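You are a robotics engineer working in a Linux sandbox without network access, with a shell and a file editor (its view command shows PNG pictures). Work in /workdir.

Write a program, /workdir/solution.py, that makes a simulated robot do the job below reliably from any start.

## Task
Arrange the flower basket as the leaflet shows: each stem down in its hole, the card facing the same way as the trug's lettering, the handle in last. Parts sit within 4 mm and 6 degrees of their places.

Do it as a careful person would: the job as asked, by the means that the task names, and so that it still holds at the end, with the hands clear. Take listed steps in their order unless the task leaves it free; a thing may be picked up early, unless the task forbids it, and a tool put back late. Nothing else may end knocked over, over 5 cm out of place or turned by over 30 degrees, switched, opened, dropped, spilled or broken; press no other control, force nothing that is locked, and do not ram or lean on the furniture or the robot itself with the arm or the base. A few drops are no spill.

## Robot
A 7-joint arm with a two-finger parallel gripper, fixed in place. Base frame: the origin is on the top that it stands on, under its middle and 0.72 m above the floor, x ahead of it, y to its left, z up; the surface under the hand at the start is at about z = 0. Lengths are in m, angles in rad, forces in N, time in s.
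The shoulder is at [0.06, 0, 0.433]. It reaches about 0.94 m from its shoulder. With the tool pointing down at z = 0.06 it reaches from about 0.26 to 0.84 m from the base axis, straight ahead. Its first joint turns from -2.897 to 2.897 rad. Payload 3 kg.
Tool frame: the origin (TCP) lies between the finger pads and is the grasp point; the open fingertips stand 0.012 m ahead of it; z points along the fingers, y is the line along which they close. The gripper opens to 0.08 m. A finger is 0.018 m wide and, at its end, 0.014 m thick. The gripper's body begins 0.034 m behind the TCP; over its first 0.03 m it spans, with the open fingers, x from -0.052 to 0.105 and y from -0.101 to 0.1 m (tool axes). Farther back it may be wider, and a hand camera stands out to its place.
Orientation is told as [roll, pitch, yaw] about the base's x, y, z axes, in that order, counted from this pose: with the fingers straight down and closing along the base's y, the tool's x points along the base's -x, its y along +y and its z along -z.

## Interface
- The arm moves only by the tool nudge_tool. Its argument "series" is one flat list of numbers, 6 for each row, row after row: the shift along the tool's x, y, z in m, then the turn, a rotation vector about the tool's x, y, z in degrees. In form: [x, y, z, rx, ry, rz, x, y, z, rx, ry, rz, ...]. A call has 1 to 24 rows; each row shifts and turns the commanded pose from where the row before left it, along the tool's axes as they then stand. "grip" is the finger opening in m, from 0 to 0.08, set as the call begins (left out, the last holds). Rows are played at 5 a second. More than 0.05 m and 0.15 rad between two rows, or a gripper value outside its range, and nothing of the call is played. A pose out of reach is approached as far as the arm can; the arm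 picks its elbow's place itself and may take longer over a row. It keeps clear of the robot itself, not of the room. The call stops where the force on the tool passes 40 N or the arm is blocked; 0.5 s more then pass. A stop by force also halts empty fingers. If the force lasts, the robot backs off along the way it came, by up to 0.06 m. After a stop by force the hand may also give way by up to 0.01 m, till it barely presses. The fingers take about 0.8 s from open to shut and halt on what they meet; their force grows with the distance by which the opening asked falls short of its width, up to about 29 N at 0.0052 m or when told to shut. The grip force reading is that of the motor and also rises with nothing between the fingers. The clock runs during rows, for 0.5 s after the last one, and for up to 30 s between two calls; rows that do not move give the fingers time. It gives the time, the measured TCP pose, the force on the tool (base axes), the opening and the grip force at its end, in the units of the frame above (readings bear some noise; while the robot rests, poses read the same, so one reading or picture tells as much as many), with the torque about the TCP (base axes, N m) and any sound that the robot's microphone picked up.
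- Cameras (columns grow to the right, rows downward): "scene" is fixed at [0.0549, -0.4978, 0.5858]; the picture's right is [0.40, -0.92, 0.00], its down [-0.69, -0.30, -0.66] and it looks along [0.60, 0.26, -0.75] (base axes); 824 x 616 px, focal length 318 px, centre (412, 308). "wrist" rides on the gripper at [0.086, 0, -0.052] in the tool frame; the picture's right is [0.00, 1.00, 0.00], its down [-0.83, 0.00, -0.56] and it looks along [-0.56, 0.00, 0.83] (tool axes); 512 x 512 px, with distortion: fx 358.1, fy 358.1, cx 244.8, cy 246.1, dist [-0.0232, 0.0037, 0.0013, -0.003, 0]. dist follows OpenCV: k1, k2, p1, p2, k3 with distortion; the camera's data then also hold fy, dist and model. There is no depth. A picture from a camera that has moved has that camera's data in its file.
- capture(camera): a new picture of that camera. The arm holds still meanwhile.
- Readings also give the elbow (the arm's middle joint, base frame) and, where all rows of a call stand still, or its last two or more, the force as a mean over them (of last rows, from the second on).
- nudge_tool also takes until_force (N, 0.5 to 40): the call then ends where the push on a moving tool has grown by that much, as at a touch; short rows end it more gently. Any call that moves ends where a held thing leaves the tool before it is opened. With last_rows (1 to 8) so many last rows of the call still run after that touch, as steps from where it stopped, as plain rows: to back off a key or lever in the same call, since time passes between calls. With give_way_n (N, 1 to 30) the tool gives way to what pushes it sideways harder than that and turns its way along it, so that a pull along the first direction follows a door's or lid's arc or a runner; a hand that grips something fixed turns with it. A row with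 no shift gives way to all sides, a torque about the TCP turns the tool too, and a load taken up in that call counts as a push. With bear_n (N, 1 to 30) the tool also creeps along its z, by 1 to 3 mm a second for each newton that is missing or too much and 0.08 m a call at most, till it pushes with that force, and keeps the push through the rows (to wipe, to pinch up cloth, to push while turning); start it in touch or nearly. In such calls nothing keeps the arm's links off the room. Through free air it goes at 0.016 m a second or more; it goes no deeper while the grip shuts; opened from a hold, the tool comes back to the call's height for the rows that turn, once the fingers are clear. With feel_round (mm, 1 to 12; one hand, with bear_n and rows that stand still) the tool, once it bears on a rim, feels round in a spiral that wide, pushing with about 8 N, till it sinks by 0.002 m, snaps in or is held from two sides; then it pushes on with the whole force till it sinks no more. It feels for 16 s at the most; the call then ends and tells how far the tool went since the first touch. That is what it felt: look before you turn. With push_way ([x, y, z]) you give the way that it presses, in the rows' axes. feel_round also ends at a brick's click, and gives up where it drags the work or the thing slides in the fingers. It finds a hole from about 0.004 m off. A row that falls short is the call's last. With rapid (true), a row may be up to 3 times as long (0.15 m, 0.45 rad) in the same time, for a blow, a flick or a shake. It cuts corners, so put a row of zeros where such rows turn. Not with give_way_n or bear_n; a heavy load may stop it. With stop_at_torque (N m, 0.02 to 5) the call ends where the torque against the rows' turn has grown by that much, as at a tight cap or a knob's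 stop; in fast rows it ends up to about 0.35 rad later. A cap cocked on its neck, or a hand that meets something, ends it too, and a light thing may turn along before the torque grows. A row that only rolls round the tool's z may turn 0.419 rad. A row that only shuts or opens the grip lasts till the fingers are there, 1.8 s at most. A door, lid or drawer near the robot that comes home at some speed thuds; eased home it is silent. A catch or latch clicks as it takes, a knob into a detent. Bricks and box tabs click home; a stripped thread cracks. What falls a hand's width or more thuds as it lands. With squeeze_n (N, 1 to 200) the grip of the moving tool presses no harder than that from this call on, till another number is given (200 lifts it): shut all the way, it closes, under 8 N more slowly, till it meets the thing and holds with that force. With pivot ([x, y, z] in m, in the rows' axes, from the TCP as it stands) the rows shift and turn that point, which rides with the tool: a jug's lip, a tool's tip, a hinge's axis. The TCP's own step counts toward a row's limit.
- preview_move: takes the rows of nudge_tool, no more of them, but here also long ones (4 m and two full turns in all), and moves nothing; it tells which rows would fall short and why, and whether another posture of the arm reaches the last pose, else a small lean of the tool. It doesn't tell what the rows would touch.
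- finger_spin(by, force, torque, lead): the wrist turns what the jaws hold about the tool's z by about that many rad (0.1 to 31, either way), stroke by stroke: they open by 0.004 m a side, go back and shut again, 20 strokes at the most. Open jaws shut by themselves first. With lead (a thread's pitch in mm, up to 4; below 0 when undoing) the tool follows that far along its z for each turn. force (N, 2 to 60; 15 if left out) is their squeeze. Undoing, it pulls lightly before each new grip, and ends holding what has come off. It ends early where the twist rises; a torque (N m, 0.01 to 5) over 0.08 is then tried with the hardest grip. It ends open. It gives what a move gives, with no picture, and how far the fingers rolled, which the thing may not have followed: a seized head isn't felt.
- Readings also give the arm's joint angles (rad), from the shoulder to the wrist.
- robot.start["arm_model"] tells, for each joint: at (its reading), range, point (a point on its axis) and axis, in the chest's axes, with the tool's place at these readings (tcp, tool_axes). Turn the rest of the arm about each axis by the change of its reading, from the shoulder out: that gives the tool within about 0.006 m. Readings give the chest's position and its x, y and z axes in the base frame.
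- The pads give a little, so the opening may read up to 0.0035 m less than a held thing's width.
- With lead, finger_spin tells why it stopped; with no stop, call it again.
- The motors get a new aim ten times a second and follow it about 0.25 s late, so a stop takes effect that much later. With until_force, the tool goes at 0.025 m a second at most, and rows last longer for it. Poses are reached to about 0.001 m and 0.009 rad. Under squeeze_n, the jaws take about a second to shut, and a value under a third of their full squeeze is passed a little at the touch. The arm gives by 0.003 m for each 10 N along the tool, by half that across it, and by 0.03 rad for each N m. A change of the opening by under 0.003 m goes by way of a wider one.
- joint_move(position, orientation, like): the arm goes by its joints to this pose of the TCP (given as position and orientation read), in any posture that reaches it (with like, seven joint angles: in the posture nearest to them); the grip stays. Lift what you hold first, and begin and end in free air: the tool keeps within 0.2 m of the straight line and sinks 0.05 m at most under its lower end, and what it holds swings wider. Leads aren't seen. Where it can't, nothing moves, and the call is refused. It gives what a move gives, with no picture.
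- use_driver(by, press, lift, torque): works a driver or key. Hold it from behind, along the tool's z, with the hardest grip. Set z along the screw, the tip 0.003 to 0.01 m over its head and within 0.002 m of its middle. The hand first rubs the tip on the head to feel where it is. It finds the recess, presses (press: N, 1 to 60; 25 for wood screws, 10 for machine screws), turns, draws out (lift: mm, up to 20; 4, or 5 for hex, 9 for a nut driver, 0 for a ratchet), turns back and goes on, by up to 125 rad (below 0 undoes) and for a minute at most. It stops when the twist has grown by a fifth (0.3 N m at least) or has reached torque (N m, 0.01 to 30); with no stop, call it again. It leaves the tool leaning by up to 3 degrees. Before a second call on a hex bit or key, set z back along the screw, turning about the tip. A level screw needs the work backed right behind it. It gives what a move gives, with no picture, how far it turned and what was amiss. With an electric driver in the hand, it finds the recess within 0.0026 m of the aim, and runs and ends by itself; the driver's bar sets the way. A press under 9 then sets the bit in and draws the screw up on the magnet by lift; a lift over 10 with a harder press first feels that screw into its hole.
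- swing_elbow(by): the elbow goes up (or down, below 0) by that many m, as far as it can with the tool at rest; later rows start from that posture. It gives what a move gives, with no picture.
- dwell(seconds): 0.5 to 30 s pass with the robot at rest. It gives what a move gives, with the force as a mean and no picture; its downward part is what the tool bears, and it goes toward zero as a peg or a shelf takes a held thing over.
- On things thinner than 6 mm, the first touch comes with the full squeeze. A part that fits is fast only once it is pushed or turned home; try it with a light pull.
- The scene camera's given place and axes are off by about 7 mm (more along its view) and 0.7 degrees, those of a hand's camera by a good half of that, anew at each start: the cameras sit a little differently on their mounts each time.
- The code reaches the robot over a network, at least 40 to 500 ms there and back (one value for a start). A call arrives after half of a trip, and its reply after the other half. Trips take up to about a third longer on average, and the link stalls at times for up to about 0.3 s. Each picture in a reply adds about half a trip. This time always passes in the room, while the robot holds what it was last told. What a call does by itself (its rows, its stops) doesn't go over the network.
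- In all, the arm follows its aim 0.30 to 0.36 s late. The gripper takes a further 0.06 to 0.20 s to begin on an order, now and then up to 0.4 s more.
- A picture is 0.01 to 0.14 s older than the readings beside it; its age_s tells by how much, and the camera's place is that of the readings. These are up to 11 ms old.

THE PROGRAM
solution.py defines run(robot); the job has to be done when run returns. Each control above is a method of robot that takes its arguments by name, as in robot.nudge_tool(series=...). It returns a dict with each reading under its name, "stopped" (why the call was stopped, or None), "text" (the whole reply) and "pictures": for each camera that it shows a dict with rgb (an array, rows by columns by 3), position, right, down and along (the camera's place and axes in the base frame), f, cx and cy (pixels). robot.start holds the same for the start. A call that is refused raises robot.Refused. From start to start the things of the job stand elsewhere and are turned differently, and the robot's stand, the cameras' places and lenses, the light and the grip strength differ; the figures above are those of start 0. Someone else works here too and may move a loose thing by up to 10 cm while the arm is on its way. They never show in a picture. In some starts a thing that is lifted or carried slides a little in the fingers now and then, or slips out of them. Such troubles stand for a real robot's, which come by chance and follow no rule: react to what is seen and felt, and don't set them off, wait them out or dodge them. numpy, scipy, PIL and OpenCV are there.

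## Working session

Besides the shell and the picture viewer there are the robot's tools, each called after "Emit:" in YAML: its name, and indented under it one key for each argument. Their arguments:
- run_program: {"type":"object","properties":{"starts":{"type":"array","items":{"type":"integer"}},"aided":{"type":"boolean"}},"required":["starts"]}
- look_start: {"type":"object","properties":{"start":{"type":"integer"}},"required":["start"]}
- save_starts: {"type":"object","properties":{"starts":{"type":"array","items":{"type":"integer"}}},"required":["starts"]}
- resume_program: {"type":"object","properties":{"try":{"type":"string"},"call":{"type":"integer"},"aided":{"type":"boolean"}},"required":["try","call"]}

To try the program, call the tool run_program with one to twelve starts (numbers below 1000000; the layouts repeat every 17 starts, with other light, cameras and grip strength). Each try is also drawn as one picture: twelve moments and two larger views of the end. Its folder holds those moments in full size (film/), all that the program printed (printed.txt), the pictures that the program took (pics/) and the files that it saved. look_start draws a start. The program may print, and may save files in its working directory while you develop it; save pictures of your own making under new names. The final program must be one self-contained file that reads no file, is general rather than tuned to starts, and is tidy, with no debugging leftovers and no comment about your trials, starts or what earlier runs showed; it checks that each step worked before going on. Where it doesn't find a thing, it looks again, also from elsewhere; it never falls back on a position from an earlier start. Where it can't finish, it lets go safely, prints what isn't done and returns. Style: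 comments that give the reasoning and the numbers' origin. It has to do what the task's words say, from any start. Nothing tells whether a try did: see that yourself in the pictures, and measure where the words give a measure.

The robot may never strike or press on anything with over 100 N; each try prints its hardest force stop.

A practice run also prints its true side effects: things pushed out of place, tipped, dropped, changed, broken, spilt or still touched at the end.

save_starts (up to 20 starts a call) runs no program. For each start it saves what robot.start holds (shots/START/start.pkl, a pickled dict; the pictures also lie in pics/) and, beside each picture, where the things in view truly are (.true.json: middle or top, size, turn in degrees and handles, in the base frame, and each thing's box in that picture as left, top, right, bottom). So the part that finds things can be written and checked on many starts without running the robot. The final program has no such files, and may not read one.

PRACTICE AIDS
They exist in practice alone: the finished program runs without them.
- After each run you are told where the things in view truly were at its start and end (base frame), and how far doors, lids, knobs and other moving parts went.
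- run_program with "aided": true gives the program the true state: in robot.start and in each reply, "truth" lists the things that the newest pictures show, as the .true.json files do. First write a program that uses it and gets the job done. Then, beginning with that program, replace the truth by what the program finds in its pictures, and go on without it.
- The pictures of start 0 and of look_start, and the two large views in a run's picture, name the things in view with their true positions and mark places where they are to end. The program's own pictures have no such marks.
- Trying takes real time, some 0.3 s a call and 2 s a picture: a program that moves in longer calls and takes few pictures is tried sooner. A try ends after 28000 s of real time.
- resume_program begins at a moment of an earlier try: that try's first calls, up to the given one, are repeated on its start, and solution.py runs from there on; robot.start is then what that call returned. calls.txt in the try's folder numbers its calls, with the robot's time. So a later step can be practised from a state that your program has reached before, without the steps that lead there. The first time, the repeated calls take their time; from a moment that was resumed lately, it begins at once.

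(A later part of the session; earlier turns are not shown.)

```bash
cd /workdir; cat parts/30_arm.py; cat tmp/h3.py; cat tmp/d53.py
```

```text
# ---------------------------------------------------------------------------------------------
# The arm: its kinematics, ways between poses, and the calls that move it.
# ---------------------------------------------------------------------------------------------

OPEN = 0.08
FULL, GENTLE = 200, 4  # squeezes: all that the motor gives (29 N), and some 100 times a flower's weight
SWING_ROOMS = (0.025, 0.012)  # to leave round a long move: as a rule, and in a tight corner
# Straight moves from a pose: their length, the posture after them, and the poses at their ends.
Way = namedtuple("Way", "length joints stops")


class Chain:
    """Forward and inverse kinematics from the arm model that the robot gives."""

    SPARE = 0.06  # rad to keep from a joint's ends; the model is good to about 0.01 rad
    # The robot refuses joint moves with the elbow folded or the upper arm back farther than this,
    # and, with a load, with the wrist bent less than this.
    FOLDED, BACK, BENT = 2.7, -0.85, 0.2

    def __init__(self, start):
        model = start["arm_model"]
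        chest = pose(start["chest position"], np.transpose(start["chest axes"]))
        self.rest = np.array(model["at"])
        self.low, self.high = np.transpose(model["range"])
        # The easy range keeps off the joints' ends, and off the straight wrist, where two axes line up.
        self.easy = self.low + 0.45, self.high - 0.45
        self.easy[0][5] = 0.35
        self.axes = unit(np.array(model["axis"]) @ chest[:3, :3].T)
        self.points = carry(chest, model["point"])
        self.tool = chest @ pose(model["tcp"], np.transpose(model["tool_axes"]))
        self.crosses = np.cross(np.eye(3), self.axes[:, None])
        # Balls round the links, each with the joint it rides on: upper arm, elbow, forearm,
        # wrist. The forearm's flat half and the wrist's cap lie on the right of the arm.
        shoulder, upper, elbow, wrist = self.points[1:5]
        left, along = self.axes[5], self.axes[4]
        self.links = [(2, rod((shoulder + upper) / 2, upper, 0.07)),
                      (3, rod(elbow - 0.05 * self.axes[3], elbow + 0.05 * self.axes[3], 0.07)),
                      (4, rod(wrist - 0.33 * along, wrist - 0.2 * along, 0.065)),
                      (4, rod(wrist - 0.2 * along - 0.05 * left, wrist - 0.08 * left, 0.045)),
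                      (5, rod(wrist - 0.07 * left, wrist, 0.058))]

    def motions(self, joints):
        """How each link has moved from the model's posture: n x 7 poses."""
        angle = (joints - self.rest)[..., None, None]
        rotation = np.eye(3) + np.sin(angle) * self.crosses \
            + (1 - np.cos(angle)) * (self.crosses @ self.crosses)
        result = pose(self.points - (rotation @ self.points[..., None])[..., 0], rotation)
        for joint in range(1, 7):
            result[:, joint] = result[:, joint - 1] @ result[:, joint]
        return result

    def forward(self, joints):
        return self.motions(joints)[:, 6] @ self.tool

    def link_balls(self, joints):
        moved = self.motions(joints)
        middles = np.concatenate([carry(moved[:, j], balls[:, :3]) for j, balls in self.links], 1)
        return middles, np.concatenate([balls[:, 3] for _, balls in self.links])

    def strain(self, joints):
        """A cost that is low for postures with the elbow up and all joints in their easy range."""
        return 6 * norm(joints - np.clip(joints, *self.easy)) ** 2 \
            + 0.12 * joints[..., 2] ** 2 + 0.04 * joints[..., 4] ** 2 \
            + 2 * np.maximum(0.7 - joints[..., 3], 0) + 2 * np.maximum(self.BACK - joints[..., 1], 0)

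    def solve(self, joints, tools, rounds, ease=0.0):
        """Damped least-squares steps toward the tool poses, and whether each got there. With
        ease the elbow also swings to less strain; without, it moves least, as the robot's does.
        A joint that begins nearer to its end than it should be may stay there."""
        low, high = np.minimum(self.low + self.SPARE, joints), np.maximum(self.high - self.SPARE, joints)
        beyond, stuck = (joints < self.low + self.SPARE) | (joints > self.high - self.SPARE), False
        for _ in range(rounds):
            moved = self.motions(joints)
            now = moved[:, 6] @ self.tool
            axes = (moved[..., :3, :3] @ self.axes[..., None])[..., 0]
            points = (moved[..., :3, :3] @ self.points[..., None])[..., 0] + moved[..., :3, 3]
            # Turns count as the shift they cause 0.3 m away.
            columns = np.concatenate([np.cross(axes, now[:, None, :3, 3] - points), 0.3 * axes], -1)
            columns[stuck] = 0
            turn = turn_of(tools[:, :3, :3] @ np.swapaxes(now[:, :3, :3], 1, 2))
            error = np.concatenate([tools[:, :3, 3] - now[:, :3, 3], 0.3 * turn], -1)
            wish = ease * (3 * (np.clip(joints, *self.easy) - joints) - joints * (0, 0, 0.12, 0, 0.04, 0, 0))
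            rows = np.swapaxes(columns, 1, 2)
            damping = (2e-5 + 0.05 * (error ** 2).sum(-1))[:, None, None] * np.eye(6)
            wanted = error[..., None] - rows @ wish[..., None]
            step = wish + (columns @ np.linalg.solve(rows @ columns + damping, wanted))[..., 0]
            step /= np.maximum(np.abs(step).max(-1, keepdims=True) / 0.5, 1)
            joints = np.clip(joints + step, low, high)
            stuck = beyond & ((joints == low) | (joints == high))
        length, angle = gap_between(self.forward(joints), tools)
        return joints, (length < 0.0015) & (angle < 0.01)

    def postures(self, tools, now):
        """Postures for each tool pose, from several first guesses: n x guesses x 7, and which hold."""
        shapes = np.array([(0, 0.2, 0, 2.2, 0, 0.8, 0), (0.6, 0.3, -0.7, 2.2, 1.2, 1.0, 0),
                           (-0.6, 0.3, 0.7, 2.2, -1.2, 1.0, 0), (0.9, 0.6, -1.2, 2.3, -1.3, 0.8, 0),
                           (-0.9, 0.6, 1.2, 2.3, 1.3, 0.8, 0)])
        wrist = carry(tools, (0.0, 0.0, -0.2)) - self.points[0]
        guess = np.tile(shapes, (len(tools), 1, 1))
        guess[..., 0] += np.arctan2(wrist[:, 1], wrist[:, 0])[:, None]
        guess = np.concatenate([guess, np.tile(now, (len(tools), 1, 1))], 1).reshape(-1, 7)
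        goals = np.repeat(tools, len(shapes) + 1, 0)
        # The last joint starts at the roll that fits best, taken within its range.
        left = np.swapaxes(self.forward(guess)[:, :3, :3], 1, 2) @ goals[:, :3, :3]
        roll = guess[:, 6] + np.arctan2(left[:, 1, 0] - left[:, 0, 1], left[:, 0, 0] + left[:, 1, 1])
        middle = (self.low[6] + self.high[6]) / 2
        guess[:, 6] = (roll - middle + np.pi) % (2 * np.pi) - np.pi + middle
        guess = np.clip(guess, self.low + self.SPARE, self.high - self.SPARE)
        joints, _ = self.solve(guess, goals, 22, ease=0.35)
        joints, good = self.solve(joints, goals, 5)
        return joints.reshape(len(tools), -1, 7), good.reshape(len(tools), -1)

    def track(self, joints, way):
        """The postures along a row of close poses, or None if the arm cannot follow it."""
        result, joints = [], joints[None]
        for tool in way:
            after, good = self.solve(joints, tool[None], 3)
            if not good[0] or np.abs(after - joints).max() > 0.45:
                return None
            joints = after
            result.append(joints[0])
        return np.array(result)


class Arm:
    """The robot, with its last readings and the pose that it was last told."""

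    def __init__(self, robot):
        self.robot, self.chain = robot, Chain(robot.start)
        self.load = NO_BALLS  # what the hand holds, in the tool's axes
        self.refused = np.zeros((0, 7))  # the postures between which the robot would not swing
        self.chance = np.random.default_rng(0)
        self._read(robot.start)
        self.aim, self.opening = self.tool, self.width

    def _read(self, reply):
        rotation = Rotation.from_euler("xyz", reply["orientation"]).as_matrix() @ TOOL_DOWN
        self.tool = pose(reply["position"], rotation)
        self.joints = np.array(reply["joint angles"])
        self.width, self.force = reply["grip_width"], np.array(reply["wrist_force"])
        self.stopped = reply["stopped"]

    # -- Calls ---------------------------------------------------------------------------------

    def _play(self, way, rest=1, **options):
        """Plays close poses as rows, then rests; tells whether the tool got there unhindered."""
        way = np.concatenate([way, np.repeat(way[-1:], rest, 0)])
        for first in range(0, len(way), 24):
            part = way[first:first + 24]
            steps = inverse(np.concatenate([self.aim[None], part[:-1]])) @ part
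            rows = np.column_stack([steps[:, :3, 3], np.degrees(turn_of(steps[:, :3, :3]))])
            self._read(self.robot.nudge_tool(series=rows.round(6).ravel().tolist(), **options))
            self.aim = part[-1]
            if self.stopped:
                break
        length, angle = gap_between(self.aim, self.tool)
        if self.stopped or length > 0.006 or angle > 0.04:
            self.aim = self.tool
            return False
        return True

    def line(self, *stops, step=0.035, **options):
        """Goes straight from stop to stop at step m a row (a row lasts 0.2 s)."""
        corners = [self.aim, *stops]
        turn = min(0.13, 4 * step)
        return self._play(np.concatenate([straight(a, b, step, turn)
                                          for a, b in zip(corners, corners[1:])]), **options)

    def shift(self, offset, **options):
        return self.line(shifted(self.aim, offset), **options)

    def trim(self, goal, point):
        """Brings the tool to goal, as judged at a point that rides with it. Joint friction leaves
        about 0.7 mm after any move, and a full correction overshoots, so it makes 70 % at a time."""
        for _ in range(4):
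            at = carry(self.tool, point)
            shift, turn = carry(goal, point) - at, turn_of(goal[:3, :3] @ self.tool[:3, :3].T)
            if norm(shift * (1, 1, 0.5)) < 0.0004 and norm(turn) < 0.004:
                break
            self.line(pose(at + 0.7 * shift, spin(0.7 * turn)) @ pose(-at) @ self.aim)

    def grip(self, opening, squeeze=FULL):
        """Sets the opening and waits for the fingers; returns the width that they then read."""
        self.opening = float(np.clip(opening, 0, OPEN))
        for _ in range(1 if squeeze == FULL else 5):  # they shut slowly for a gentle squeeze
            before = self.width
            self._play(self.aim[None], rest=0, grip=self.opening, squeeze_n=squeeze)
            if abs(self.width - before) < 0.001:
                break
        return self.width

    def swing(self, joints, tool):
        """Goes by the joints to a pose; tells whether it got there in the posture asked."""
        with warnings.catch_warnings(action="ignore"):  # at a pitch of 90 degrees any roll will do
            angles = Rotation.from_matrix(tool[:3, :3] @ TOOL_DOWN).as_euler("xyz")
        try:
            self._read(self.robot.joint_move(position=tool[:3, 3].tolist(),
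                                             orientation=angles.tolist(), like=joints.tolist()))
        except self.robot.Refused:
            self.stopped = None
            self.refused = np.vstack([self.refused, self.joints, joints])
            return False
        arrived = not self.stopped and gap_between(tool, self.tool)[0] < 0.006
        self.aim = tool if arrived else self.tool
        return arrived

    # -- Ways ----------------------------------------------------------------------------------

    def body_gap(self, joints, obstacles):
        """What is left between the arm's links and the obstacles, beyond the room they need."""
        middles, radii = self.chain.link_balls(joints)
        others = Obstacles(shape for shape in obstacles.shapes if shape is not STAND)
        gap = (others.point_gap(middles) - radii).min(1) - ARM_ROOM
        # Only the forearm and the wrist can swing down to the stand.
        far = len(self.chain.links[0][1]) + len(self.chain.links[1][1])
        to_stand = (Obstacles([STAND]).point_gap(middles[:, far:]) - radii[far:]).min(1)
        return np.minimum(gap, to_stand)

    def shuns(self, joints):
        """Whether a posture is no good for a swing to begin or end in."""
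        return joints[3] > Chain.FOLDED or joints[1] < Chain.BACK \
            or len(self.load) > 0 and joints[5] < Chain.BENT \
            or (np.abs(self.refused - joints).max(1) < 0.12).any()

    def _gaps(self, tools, joints, obstacles):
        hand = hand_boxes(max(self.opening, self.width))
        return np.minimum.reduce([obstacles.hand_gap(tools, hand), self.body_gap(joints, obstacles),
                                  obstacles.load_gap(tools, self.load)])

    def _straight_way(self, joints, start, end, obstacles, room):
        """The posture after a straight move that keeps room from the obstacles, else None.
        Near an end that is itself closer than that, the move only has to come no closer."""
        way = np.concatenate([start[None], straight(start, end, 0.015, 0.08)])
        from_start, to_end = (norm(way[:, :3, 3] - each[:3, 3]) for each in (start, end))

        def keeps_off(gaps):
            need = np.minimum(min(gaps[0], 0.001) + 0.06 * from_start, min(gaps[-1], 0.001) + 0.06 * to_end)
            return (gaps >= np.minimum(need.clip(max=max(gaps[0], gaps[-1])) - 0.001, room)).all()

        if not keeps_off(obstacles.hand_gap(way, hand_boxes(max(self.opening, self.width)))) \
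                or not keeps_off(obstacles.load_gap(way, self.load)):
            return None
        postures = self.chain.track(joints, way)
        return postures[-1] if postures is not None and keeps_off(self.body_gap(postures, obstacles)) else None

    def _swing_clear(self, start, end, obstacles, room):
        count = int(np.abs(end - start).max() / (2 * room)) + 2  # a link's end goes up to 0.9 m a rad
        postures = np.linspace(start, end, count)
        return all(self._gaps(self.chain.forward(part), part, obstacles).min() > room
                   for part in (postures[len(postures) // 9::len(postures) // 4 + 1], postures))

    def _legs(self, start, end):
        """A swing as legs. The robot refuses one that strays 0.2 m from the line or dips 0.05 m,
        so those are split."""
        tools = self.chain.forward(np.linspace(start, end, 21))
        places = tools[:, :3, 3]
        if norm(places - np.linspace(places[0], places[-1], 21)).max() < 0.13 \
                and places[:, 2].min() > min(places[0, 2], places[-1, 2]) - 0.03:
            return [(end, tools[-1])]
        return self._legs(start, (start + end) / 2) + self._legs((start + end) / 2, end)

    def holding(self, width, load):
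        """The arm as it would be with another opening and load, to plan with."""
        other = copy.copy(self)
        other.opening, other.width, other.load = width, width, load
        return other

    def exits(self, joints, tool, obstacles, room=SWING_ROOMS[0]):
        """Yields the Ways to free air that lie straight from a pose, nearest first. Up is tried
        first, then back, then aslant."""
        inward = unit((self.chain.points[0] - tool[:3, 3]) * (1, 1, 0))
        inward *= np.clip(4 * norm((tool[:3, 3] - self.chain.points[0])[:2]) - 1.8, -0.4, 0.6)
        ways = unit([UP, UP - 0.4 * tool[:3, 2], UP + inward, -tool[:3, 2], *cone(0.6, 1.1, count=8)])
        hand = hand_boxes(max(self.opening, self.width))
        for length in (0.0, 0.07, 0.14, 0.22, 0.32):
            ends = shifted(tool, length * ways[:None if length else 1])
            ends = ends[np.minimum(obstacles.hand_gap(ends, hand), obstacles.load_gap(ends, self.load)) > room + 0.002]
            for end in ends:
                after = self._straight_way(joints, tool, end, obstacles, 0.008)
                if after is not None and self._gaps(end[None], after[None], obstacles)[0] > room + 0.002:
                    yield Way(length, after, [tool, end] if length else [tool])
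                    break

    def _detours(self, obstacles, room):
        """Ways to free air with a bend in them, for where the arm has none that is straight."""
        found = []
        for length, way in itertools.product((0.03, 0.07, 0.14), cone(0, 0.7, 1.5, count=6)):
            bend = shifted(self.aim, length * way)
            joints = self._straight_way(self.joints, self.aim, bend, obstacles, 0.002)
            if joints is not None and len(found) < 3 and self._gaps(bend[None], joints[None], obstacles) \
                    > min(self._gaps(self.aim[None], self.joints[None], obstacles), 0.002) - 0.001:
                found += [Way(length + out.length, out.joints, [self.aim, *out.stops])
                          for out in itertools.islice(self.exits(joints, bend, obstacles, room), 1)]
        return found

    def lowest(self, tool):
        """The height of the lowest point of the hand and its load at a pose."""
        middles, halves, _ = hand_boxes(max(self.opening, self.width))
        return tool[2, 3] + min((middles @ tool[2, :3] - halves @ np.abs(tool[2, :3])).min(),
                                (self.load[:, :3] @ tool[2, :3] - self.load[:, 3]).min(initial=0))

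    def withdraw(self, obstacles, height=0.0):
        """Goes straight out to free air, and on up, if it can, till the hand is well over a height."""
        _, joints, stops = next(self.exits(self.joints, self.aim, obstacles), (0, self.joints, [self.aim]))
        end, lack = stops[-1], height + 0.04 - self.lowest(stops[-1])
        for rise in np.array([1, 0.6, 0.3] if lack > 0.005 and height else []) * lack:
            after = self._straight_way(joints, end, shifted(end, rise * UP), obstacles, 0.012)
            if after is not None and self.chain.strain(after) < self.chain.strain(joints) + 0.4 \
                    and self._gaps(shifted(end, rise * UP)[None], after[None], obstacles)[0] > 0.027:
                stops.append(shifted(end, rise * UP))
                break
        if len(stops) > 1:
            self.line(*stops[1:], step=0.025)

    def _branches(self, tree, other, obstacles, room):
        """Yields new Ways for a tree of them, roomiest first. Each goes on from the nearest one's
        end toward one of the other tree's ends, or toward a posture with the hand high."""
        ends, theirs = (np.array([way.joints for way in each]) for each in (tree, other))
        aims = np.concatenate([each[self.chance.integers(len(each), size=16)] for each in (ends, theirs)])
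        aims[::2, 1:6] = -0.1, 0, 2, 0, 1.2
        aims += self.chance.normal(0, 0.4, aims.shape)
        nearest = norm(aims[:, None] - ends).argmin(1)
        steps = np.clip(aims, self.chain.low + 0.2, self.chain.high - 0.2) - ends[nearest]
        steps *= self.chance.uniform(0.15, 0.7, (len(aims), 1)) / np.abs(steps).max(1, keepdims=True)
        tools = self.chain.forward(ends[nearest] + steps)
        gaps = self._gaps(tools, ends[nearest] + steps, obstacles)
        for index in cheapest(np.where(gaps > room, -gaps, np.inf))[:8]:
            length, joints, stops = tree[nearest[index]]
            after = self._straight_way(joints, stops[-1], tools[index], obstacles, room)
            if after is not None and self._gaps(tools[index][None], after[None], obstacles)[0] > room:
                yield Way(length + 0.2, after, stops + [tools[index]])

    def _meetings(self, trees, obstacles, room):
        """Yields pairs of Ways, one from each of two trees, with clear air between their ends. When
        the first ones are used up, the trees grow toward each other by turns."""
        pairs = sorted(itertools.product(*trees), key=lambda pair: pair[0].length + pair[1].length)
        for side in (0, 1) * 15 * all(trees):
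            yield from ((out, into) for out, into in pairs if self._swing_clear(out.joints, into.joints, obstacles, room))
            new, other = list(self._branches(trees[side], trees[1 - side], obstacles, room)), trees[1 - side]
            trees[side] += new
            pairs = [(way, meets)[::1 - 2 * side] for way in new[:4] for meets in sorted(
                other, key=lambda each: norm(each.joints - way.joints) + 2 * self.shuns(each.joints))[:2]]

    def route(self, joints, tool, obstacles, onward=(), strain=0.3):
        """Legs to a pose, each a posture and the pose to swing to, or None and the poses to go
        straight through; None if there is no way. Without a swing the arm picks its own posture,
        which must add no more than some strain, and serve for the onward poses too."""

        def serves(stops, room):
            after = self.joints
            for start, end in zip(stops, stops[1:]):
                after = self._straight_way(after, start, end, obstacles, room)
                if after is None:
                    return False
            note("rows", after)
            return self.chain.strain(after) < self.chain.strain(joints) + strain \
                and self.follows(after, [tool, *onward], obstacles) is not None

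        length, angle = gap_between(self.aim, tool)
        if length < 0.35 and angle < 1.7 and serves([self.aim, tool], 0.012):
            return [(None, [tool])]
        for room in SWING_ROOMS:
            trees = [list(self.exits(*each, obstacles, room)) for each in ((self.joints, self.aim), (joints, tool))]
            trees[0], tries = trees[0] or self._detours(obstacles, room), 12
            for out, into in self._meetings(trees, obstacles, room):
                if not self.shuns(out.joints) and not self.shuns(into.joints) \
                        and self.follows(into.joints, [*into.stops[::-1], *onward], obstacles) is not None:
                    legs = self._legs(out.joints, into.joints)[:-1] + [(into.joints, into.stops[-1])]
                    return [(None, out.stops[1:]), *legs, (None, into.stops[-2::-1])]
                count = int(np.abs(into.joints - out.joints).max() / 0.3) + 2
                stops = [*out.stops, *self.chain.forward(np.linspace(out.joints, into.joints, count))[1:-1], *into.stops[::-1]]
                tries -= 1
                if tries >= 0 and serves(stops, 0.008):
                    return [(None, stops[1:])]
        return None

    def follows(self, joints, stops, obstacles):
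        """The posture after going straight through some stops with the links clear, else None."""
        way = [stops[0][None]] + [straight(a, b, 0.02, 0.1) for a, b in zip(stops, stops[1:])]
        postures = self.chain.track(joints, np.concatenate(way))
        return postures[-1] if postures is not None and self.body_gap(postures, obstacles).min() > 0 else None

    def go(self, joints, stops, obstacles, attempts):
        """Goes to the first of some stops, in a posture from which it can follow the rest; tells
        whether it got there. The robot refuses a swing that comes near anything, itself too, by a
        measure of its own; another way is then sought. A stop ends the move."""
        for attempt in range(attempts):
            legs = self.route(joints, stops[0], obstacles, stops[1:], strain=0.3 + 0.5 * attempt)
            if legs is None:
                note("no route", self.joints, joints)
                if attempt:
                    break
                continue
            arrived = all(not to or self.line(*to) if posture is None else self.swing(posture, to) for posture, to in legs)
            note("went", [len(to) if p is None else "S" for p, to in legs], arrived, self.joints)
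            if arrived and self.follows(self.joints, stops, obstacles) is not None:
                return True
            if self.stopped:
                break
        return False

    def reachable(self, tools, obstacles, effort=0.1):
        """For each pose the best posture and its cost (infinite where there is none)."""
        joints, good = self.chain.postures(tools, self.joints)
        cost = self.chain.strain(joints) + effort * np.abs(joints - self.joints).max(-1)
        gap = np.full(good.shape, -1.0)
        gap[good] = self.body_gap(joints[good], obstacles)
        cost = np.where(gap > 0, cost + 20 * np.maximum(0.02 - gap, 0), np.inf)
        best = cost.argmin(1)
        return joints[np.arange(len(tools)), best], cost.min(1)

    def go_to_any(self, tools, costs, obstacles, height):
        """Goes to the cheapest of some poses that is clear, within reach and over a height, if
        there is one. It keeps over that height on the way too, unless it cannot rise to it."""
        wider = Obstacles(obstacles.shapes + [slab(height)])
        self.withdraw(obstacles, height)
        on_the_way = wider if self.lowest(self.aim) > height + 0.03 else obstacles
        gap = np.minimum(wider.hand_gap(tools, hand_boxes(max(self.opening, self.width))),
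                         wider.load_gap(tools, self.load))
        costs = np.where(gap > 0.015, costs + 10 * np.maximum(0.03 - gap, 0), np.inf)
        order = cheapest(costs)

        def choices():
            for first in range(0, min(len(order), 400), 80):
                batch = order[first:first + 80]
                joints, strain = self.reachable(tools[batch], wider)
                yield from ((joints[best], tools[batch[best]]) for best in cheapest(costs[batch] + strain)[:2])

        return any(self.go(joints, [tool], on_the_way, 2) for joints, tool in itertools.islice(choices(), 3))
exec(open('tmp/d53.py').read())
exec(open('/workdir/dev/x_run.py').read().split('def _key')[0])
w=rworld('025_start83'); arm=w.arm; job=job_of(w)
th=max(w.all_of(PINK_ROSE),key=lambda t:norm(t.anchor))
lav=w.all_of(LAVENDER)
for name,wo in (('none',[]),('lav0',lav[:1]),('lav',lav)):
    ob=w.obstacles(th,*wo); pairs=grips(th,True)
    for nme,P in (('off',off_centre(pairs)),('var(off)',varied(th,off_centre(pairs),ob)),('off(var)',off_centre(varied(th,pairs,ob)))):
        t0=time.process_time(); tools=np.array([t for _,t in P]); g=narrowest([tools],[h.opening for h,_ in P],ob,-1)
        f=next(picks(arm,th,P,ob),None); print(name,nme,len(P),(g>0).sum(),g.max(),f and (nm(f[0]),f[1].cost,f[1].joints,f[1].stops[1][:3,2]),time.process_time()-t0)
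exec(open('dev/lib.py').read())
def job_of(w):
    j=Job.__new__(Job); j.world=w; j.arm=w.arm; j.basket=Basket(w); j.failed=[]; j.laid=Counter(); return j
if __name__=='__main__' and 'd53' in sys.argv[0]:
  w=rworld('019_start53','end.pkl'); arm=w.arm; th=w.one(BRICK); ob=w.obstacles(th); job=job_of(w)
  h,m=job.any_pick(th,ob,True); print(h,m)
  w.things.remove(th)
  for k in (BRICK,CARD,HANDLE):
    t0=time.process_time(); g,c=job.resting_places(k); hh=h if k is BRICK else HOLDS[k][0]; s=best_setting(arm,k,g,c,hh.tool,hh.width,ob); print(k.name,len(g),np.sort(c)[:4],s and (s.cost,(s.stops[1]@inverse(hh.tool))[:3,2:]),time.process_time()-t0)
  for r in sorted(glob.glob('runs/019*/world.pkl')):
    w=rworld(r.split('/')[1]); w.things.remove(w.one(BRICK)); g,c=job_of(w).resting_places(BRICK); print(r,len(g),c.min(initial=9))
```

```bash
cd /workdir; cat dev/x_log.py dev/x_run.py dev/x_exp.py; cat dev/lg.sh; cat dev/t_dry.py
```

```text
# ---- development only ----
import pickle as _pickle, time as _time, traceback as _tb
np.set_printoptions(suppress=True,precision=4,linewidth=200)
_LOG=open('log.txt','w'); _S=dict(t=0.0,truth=[],calls=0,pics=[],cap=2300)
_MID={'trug':(0,0,.025),'brick':(0,0,.029),'flower board':(0,0,.017),'handle board':(0,0,.018),'leaflet':(0,.0965,.133),'handle':(0,0,.101),'card':(0,0,.037),'red rose':(0,0,.036),'pink rose':(0,0,.036),'daisy':(0,0,.054),'sunflower':(0,0,.071),'lavender':(0,0,.0725)}
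_KEY={'handle':'cane','red rose':'red ch','pink rose':'pink ch','daisy':'daisy','sunflower':'sunfl','lavender':'lavender'}
def _vs(th):
    n=th.kind.name; c=carry(th.frame,_MID[n]); L=[t for t in _S['truth'] if _KEY.get(n,n) in t['name']]
    s='<%s %s z%s'%(n,np.round(c,3),np.round(th.frame[:3,2],2))
    if L:
        t=min(L,key=lambda t:norm(c-t['centre'])); e=1000*(c-t['centre'])
        s+=' err%s'%np.round(e,1) if norm(e)<40 else ' FALSE?'
        s+=' dtilt%.0f'%(np.degrees(np.arccos(np.clip(th.frame[2,2],-1,1)))-t.get('tilt',0))
        if n in('trug','brick','card','handle','leaflet') or 'board' in n: s+=' dyaw%.1f'%((np.degrees(yaw_of(th.frame))-t['yaw']+180)%360-180)
    return s+'>'
def note(*words):
    def f(w):
        if isinstance(w,Thing): return _vs(w)
        if isinstance(w,(float,np.floating)): return '%.3g'%w
        return str(w)
    print('[%d|%.0f|%.0f]'%(_S['calls'],_S['t'],_time.process_time()),*map(f,words),file=_LOG,flush=True)
class _Spy:
    def __init__(s,robot): s.r=robot; s.Refused=robot.Refused; s.start=robot.start; s._take(robot.start)
    def _take(s,o):
        _S['t']=o.get('time',_S['t']) or _S['t']
        new=o.get('truth') or []
        names=[t['name'] for t in new]
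        old=[u for u in _S['truth'] if u['name'] not in names or ('chenille' in u['name'] and 'sunfl' not in u['name'] and names.count(u['name'])<2 and all(t['name']!=u['name'] or norm(np.subtract(t['centre'],u['centre']))>0.004 for t in new))]
        _S['truth']=list(new)+old[:40]
    def __getattr__(s,name):
        def call(**k):
            _S['calls']+=1
            if _S['t']>_S['cap'] or _time.process_time()>1500: _S['cap']+=40; raise Trouble('dev cap')
            try: o=getattr(s.r,name)(**k)
            except s.r.Refused as e:
                note('REFUSED',name,str(e)[:150],{a:np.round(b,3) for a,b in k.items() if a!='series'}); raise
            s._take(o)
            if name=='joint_move' and np.abs(np.subtract(o['joint angles'],k['like'])).max()>0.15: note('  POSTURE off',np.round(np.subtract(o['joint angles'],k['like']),2))
            if o.get('stopped'): note('  stopped',name,str(o['stopped'])[:90],o.get('wrist_force'))
            if o.get('sound') or 'thud' in o.get('text',''): note('  SOUND',[l for l in o.get('text','').split('\n') if 'thud' in l or 'sound' in l])
            return o
        return call
_snap=Eyes.shoot
def _snap2(self):
    p=_snap(self); p.call=_S['calls']; _S['pics'].append(dict(call=p.call,tool=self.arm.tool,width=self.arm.width,joints=self.arm.joints,truth=_S['truth'],held=self.held)); return p
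Eyes.shoot=_snap2
def _dump(world,name):
    _pickle.dump(dict(things=[(t.kind.name,t.frame) for t in world.things],walls=tuple(world.walls),error=world.eyes.wrist.error,balance=world.eyes.wrist.balance,pics=_S['pics'],truth=_S['truth'],joints=world.arm.joints,call=_S['calls']),open(name,'wb'))

def nm(h):
    H=h.tool; lean=np.degrees(np.arccos(np.clip(-H[2,2],-1,1)))*(1 if H[2,0]<1e-6 else -1)
    return ('rim' if abs(H[2,1])>0.95 else '%d'%round(lean))+'/w%.0f/z%.0f/o%.0f%s'%(1000*h.width,1000*h.point[2],1000*h.opening,'R'*h.rough)
def _key(start): return '%.4f %.4f %.3f'%(start['position'][0],start['position'][1],start['pictures']['wrist']['f'])
def run(robot):
    robot=_Spy(robot); job=Job(robot); world=job.world
    try:
        C=_pickle.loads(_CACHE).get(_key(robot.start)) if '_CACHE' in globals() else None
        if C:
            K={k.name:k for k in (*PARTS,TRUG,RACK,BOARD,LEAFLET)}
            world.things=[Thing(K[n],np.array(f)) for n,f in C['things']]; world.walls=Shape([(np.array(a),np.array(b)) for a,b in C['walls']]); world.unseen=0.08
            job.eyes.wrist.error=np.array(C['error']); job.eyes.wrist.balance=np.array(C['balance'])
        else:
            world.survey(); _dump(world,'world.pkl')
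        for t in world.things: note('START',t)
        job.build()
    except Exception as e: note(_tb.format_exc()); print('EXC',repr(e)[:100])
    try: job.finish()
    except Exception as e: note(_tb.format_exc()); print('EXC2',repr(e)[:100])
    for t in world.things: note('FINAL',t)
    note('cpu',_time.process_time())
    print('undone',len(job.basket.undone()) if world.all_of(TRUG) else 12,'cpu %.0f'%_time.process_time(),'calls',_S['calls'])
    _dump(world,'end.pkl')

_adv=Job.advance
def _adv2(self,slot):
    if STEPS.index(slot)>1: raise Trouble('exp end')
    return _adv(self,slot)
Job.advance=_adv2
Job.save_hemmed_in=lambda s:None
#!/bin/bash
# condensed log
grep -v "START\|FINAL\|guesses\|sweep\|gauge other" runs/$1/log.txt | sed -E 's/ z\[[^]]*\]//g; s/(stays) <[^>]*> /\1 /; s/(gauge) <[^>]*> /\1 /; s/  +/ /g; s/; the commanded po//; s/stopped nudge_tool stopped in/stop/; s/the force on the tool changed by as much as was asked/touch/' | cut -c1-${2:-200}
# kinematic dry run: no pictures, no contacts
exec(open('/workdir/dev/t_map.py').read())
import traceback
exec(open('/workdir/dev/x_run.py').read().split('def _key')[0])
RNG=np.random.default_rng(1)
class Fake:
    class Refused(Exception): pass
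    def __init__(s,k):
        s.start=start_of(k); s.chain=Chain(s.start); s.q=np.array(s.start['joint angles']); s.w=0.08; s.t=0; s.calls=0; s.pics=0
        a=Arm(s); s.T=a.tool; s.q=s.chain.solve(s.q[None],s.T[None],10)[0][0]; d=s.start['pictures']['wrist']; s.d=d
        s.mount=inverse(s.T)@pose(d['position'],np.column_stack([d['right'],d['down'],d['along']])); s.expect=0.01
    def out(s,stopped=None):
        s.calls+=1
        return {'position':s.T[:3,3],'orientation':Rotation.from_matrix(s.T[:3,:3]@TOOL_DOWN).as_euler('xyz'),'joint angles':s.q,'grip_width':s.w,'wrist_force':[0,0,0],'stopped':stopped}
    def nudge_tool(s,series,grip=None,**k):
        R=np.reshape(series,(-1,6)); assert 1<=len(R)<=24 and norm(R[:,:3]).max()<=0.05 and np.radians(norm(R[:,3:])).max()<=0.15
        if grip is not None: s.w=grip if grip>0 else s.expect
        s.t+=0.8
        for r in R:
            T=s.T@pose(r[:3],spin(np.radians(r[3:]))); q,ok=s.chain.solve(s.q[None],T[None],8); s.t+=max(0.2,norm(r[:3])/0.025*('until_force' in k))
            if not ok[0]: print('   SHORT',T[:3,3]); return s.out('short')
            s.T,s.q=T,q[0]
        return s.out()
    def joint_move(s,position,orientation,like):
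        if '-r' in sys.argv and (max(s.q[3],like[3])>2.62 or min(s.T[2,3],position[2])<0.12 or RNG.random()<0.05): print('   REFUSE',s.q.round(2),np.round(like,2)); raise s.Refused('x')
        s.T=pose(position,Rotation.from_euler('xyz',orientation).as_matrix()@TOOL_DOWN); s.t+=1.5+np.abs(s.q-like).max()*1.3; s.q=np.array(like); return s.out()
    def capture(s,camera):
        F=s.T@s.mount; s.pics+=1; s.t+=0.3
        return {'pictures':{'wrist':dict(s.d,position=F[:3,3],right=F[:3,0],down=F[:3,1],along=F[:3,2])}}
V='-v' in sys.argv
def note(*w):
    if V or w[0] in('LAY ANEW','MISHAP','no route'): print('  [%.0f|%.0f]'%(R.t,time.process_time()-T0),*[('<%s %s>'%(x.kind.name,x.anchor.round(3)) if isinstance(x,Thing) else '%.3g'%x if isinstance(x,float) else x) for x in w],flush=True)
World.stays=lambda s,t,p:True
World.confirm=lambda s,t:bool(s.near_views(t))
Hand._gauge=lambda s,*p:bool(s.eyes.snap())
_pick=Hand.pick
def pick(s,thing,hold,move): R.expect=hold.width*0.8; return _pick(s,thing,hold,move)
Hand.pick=pick
if __name__=='__main__' and 't_dry' in sys.argv[0]:
  for k in [a for a in sys.argv[1:] if a[0]!='-']:
    w=pw(RUNS[int(k)]); R=Fake(int(k)); T0=time.process_time(); job=Job(R); job.world.things=w.things; job.world.walls=w.walls; job.world.unseen=0.08
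    print('LAYOUT',k)
    try: job.build()
    except Exception: traceback.print_exc()
    print('END',k,'undone',len(job.basket.undone()),'t %.0f cpu %.0f calls %d pics %d'%(R.t,time.process_time()-T0,R.calls,R.pics),flush=True)
```

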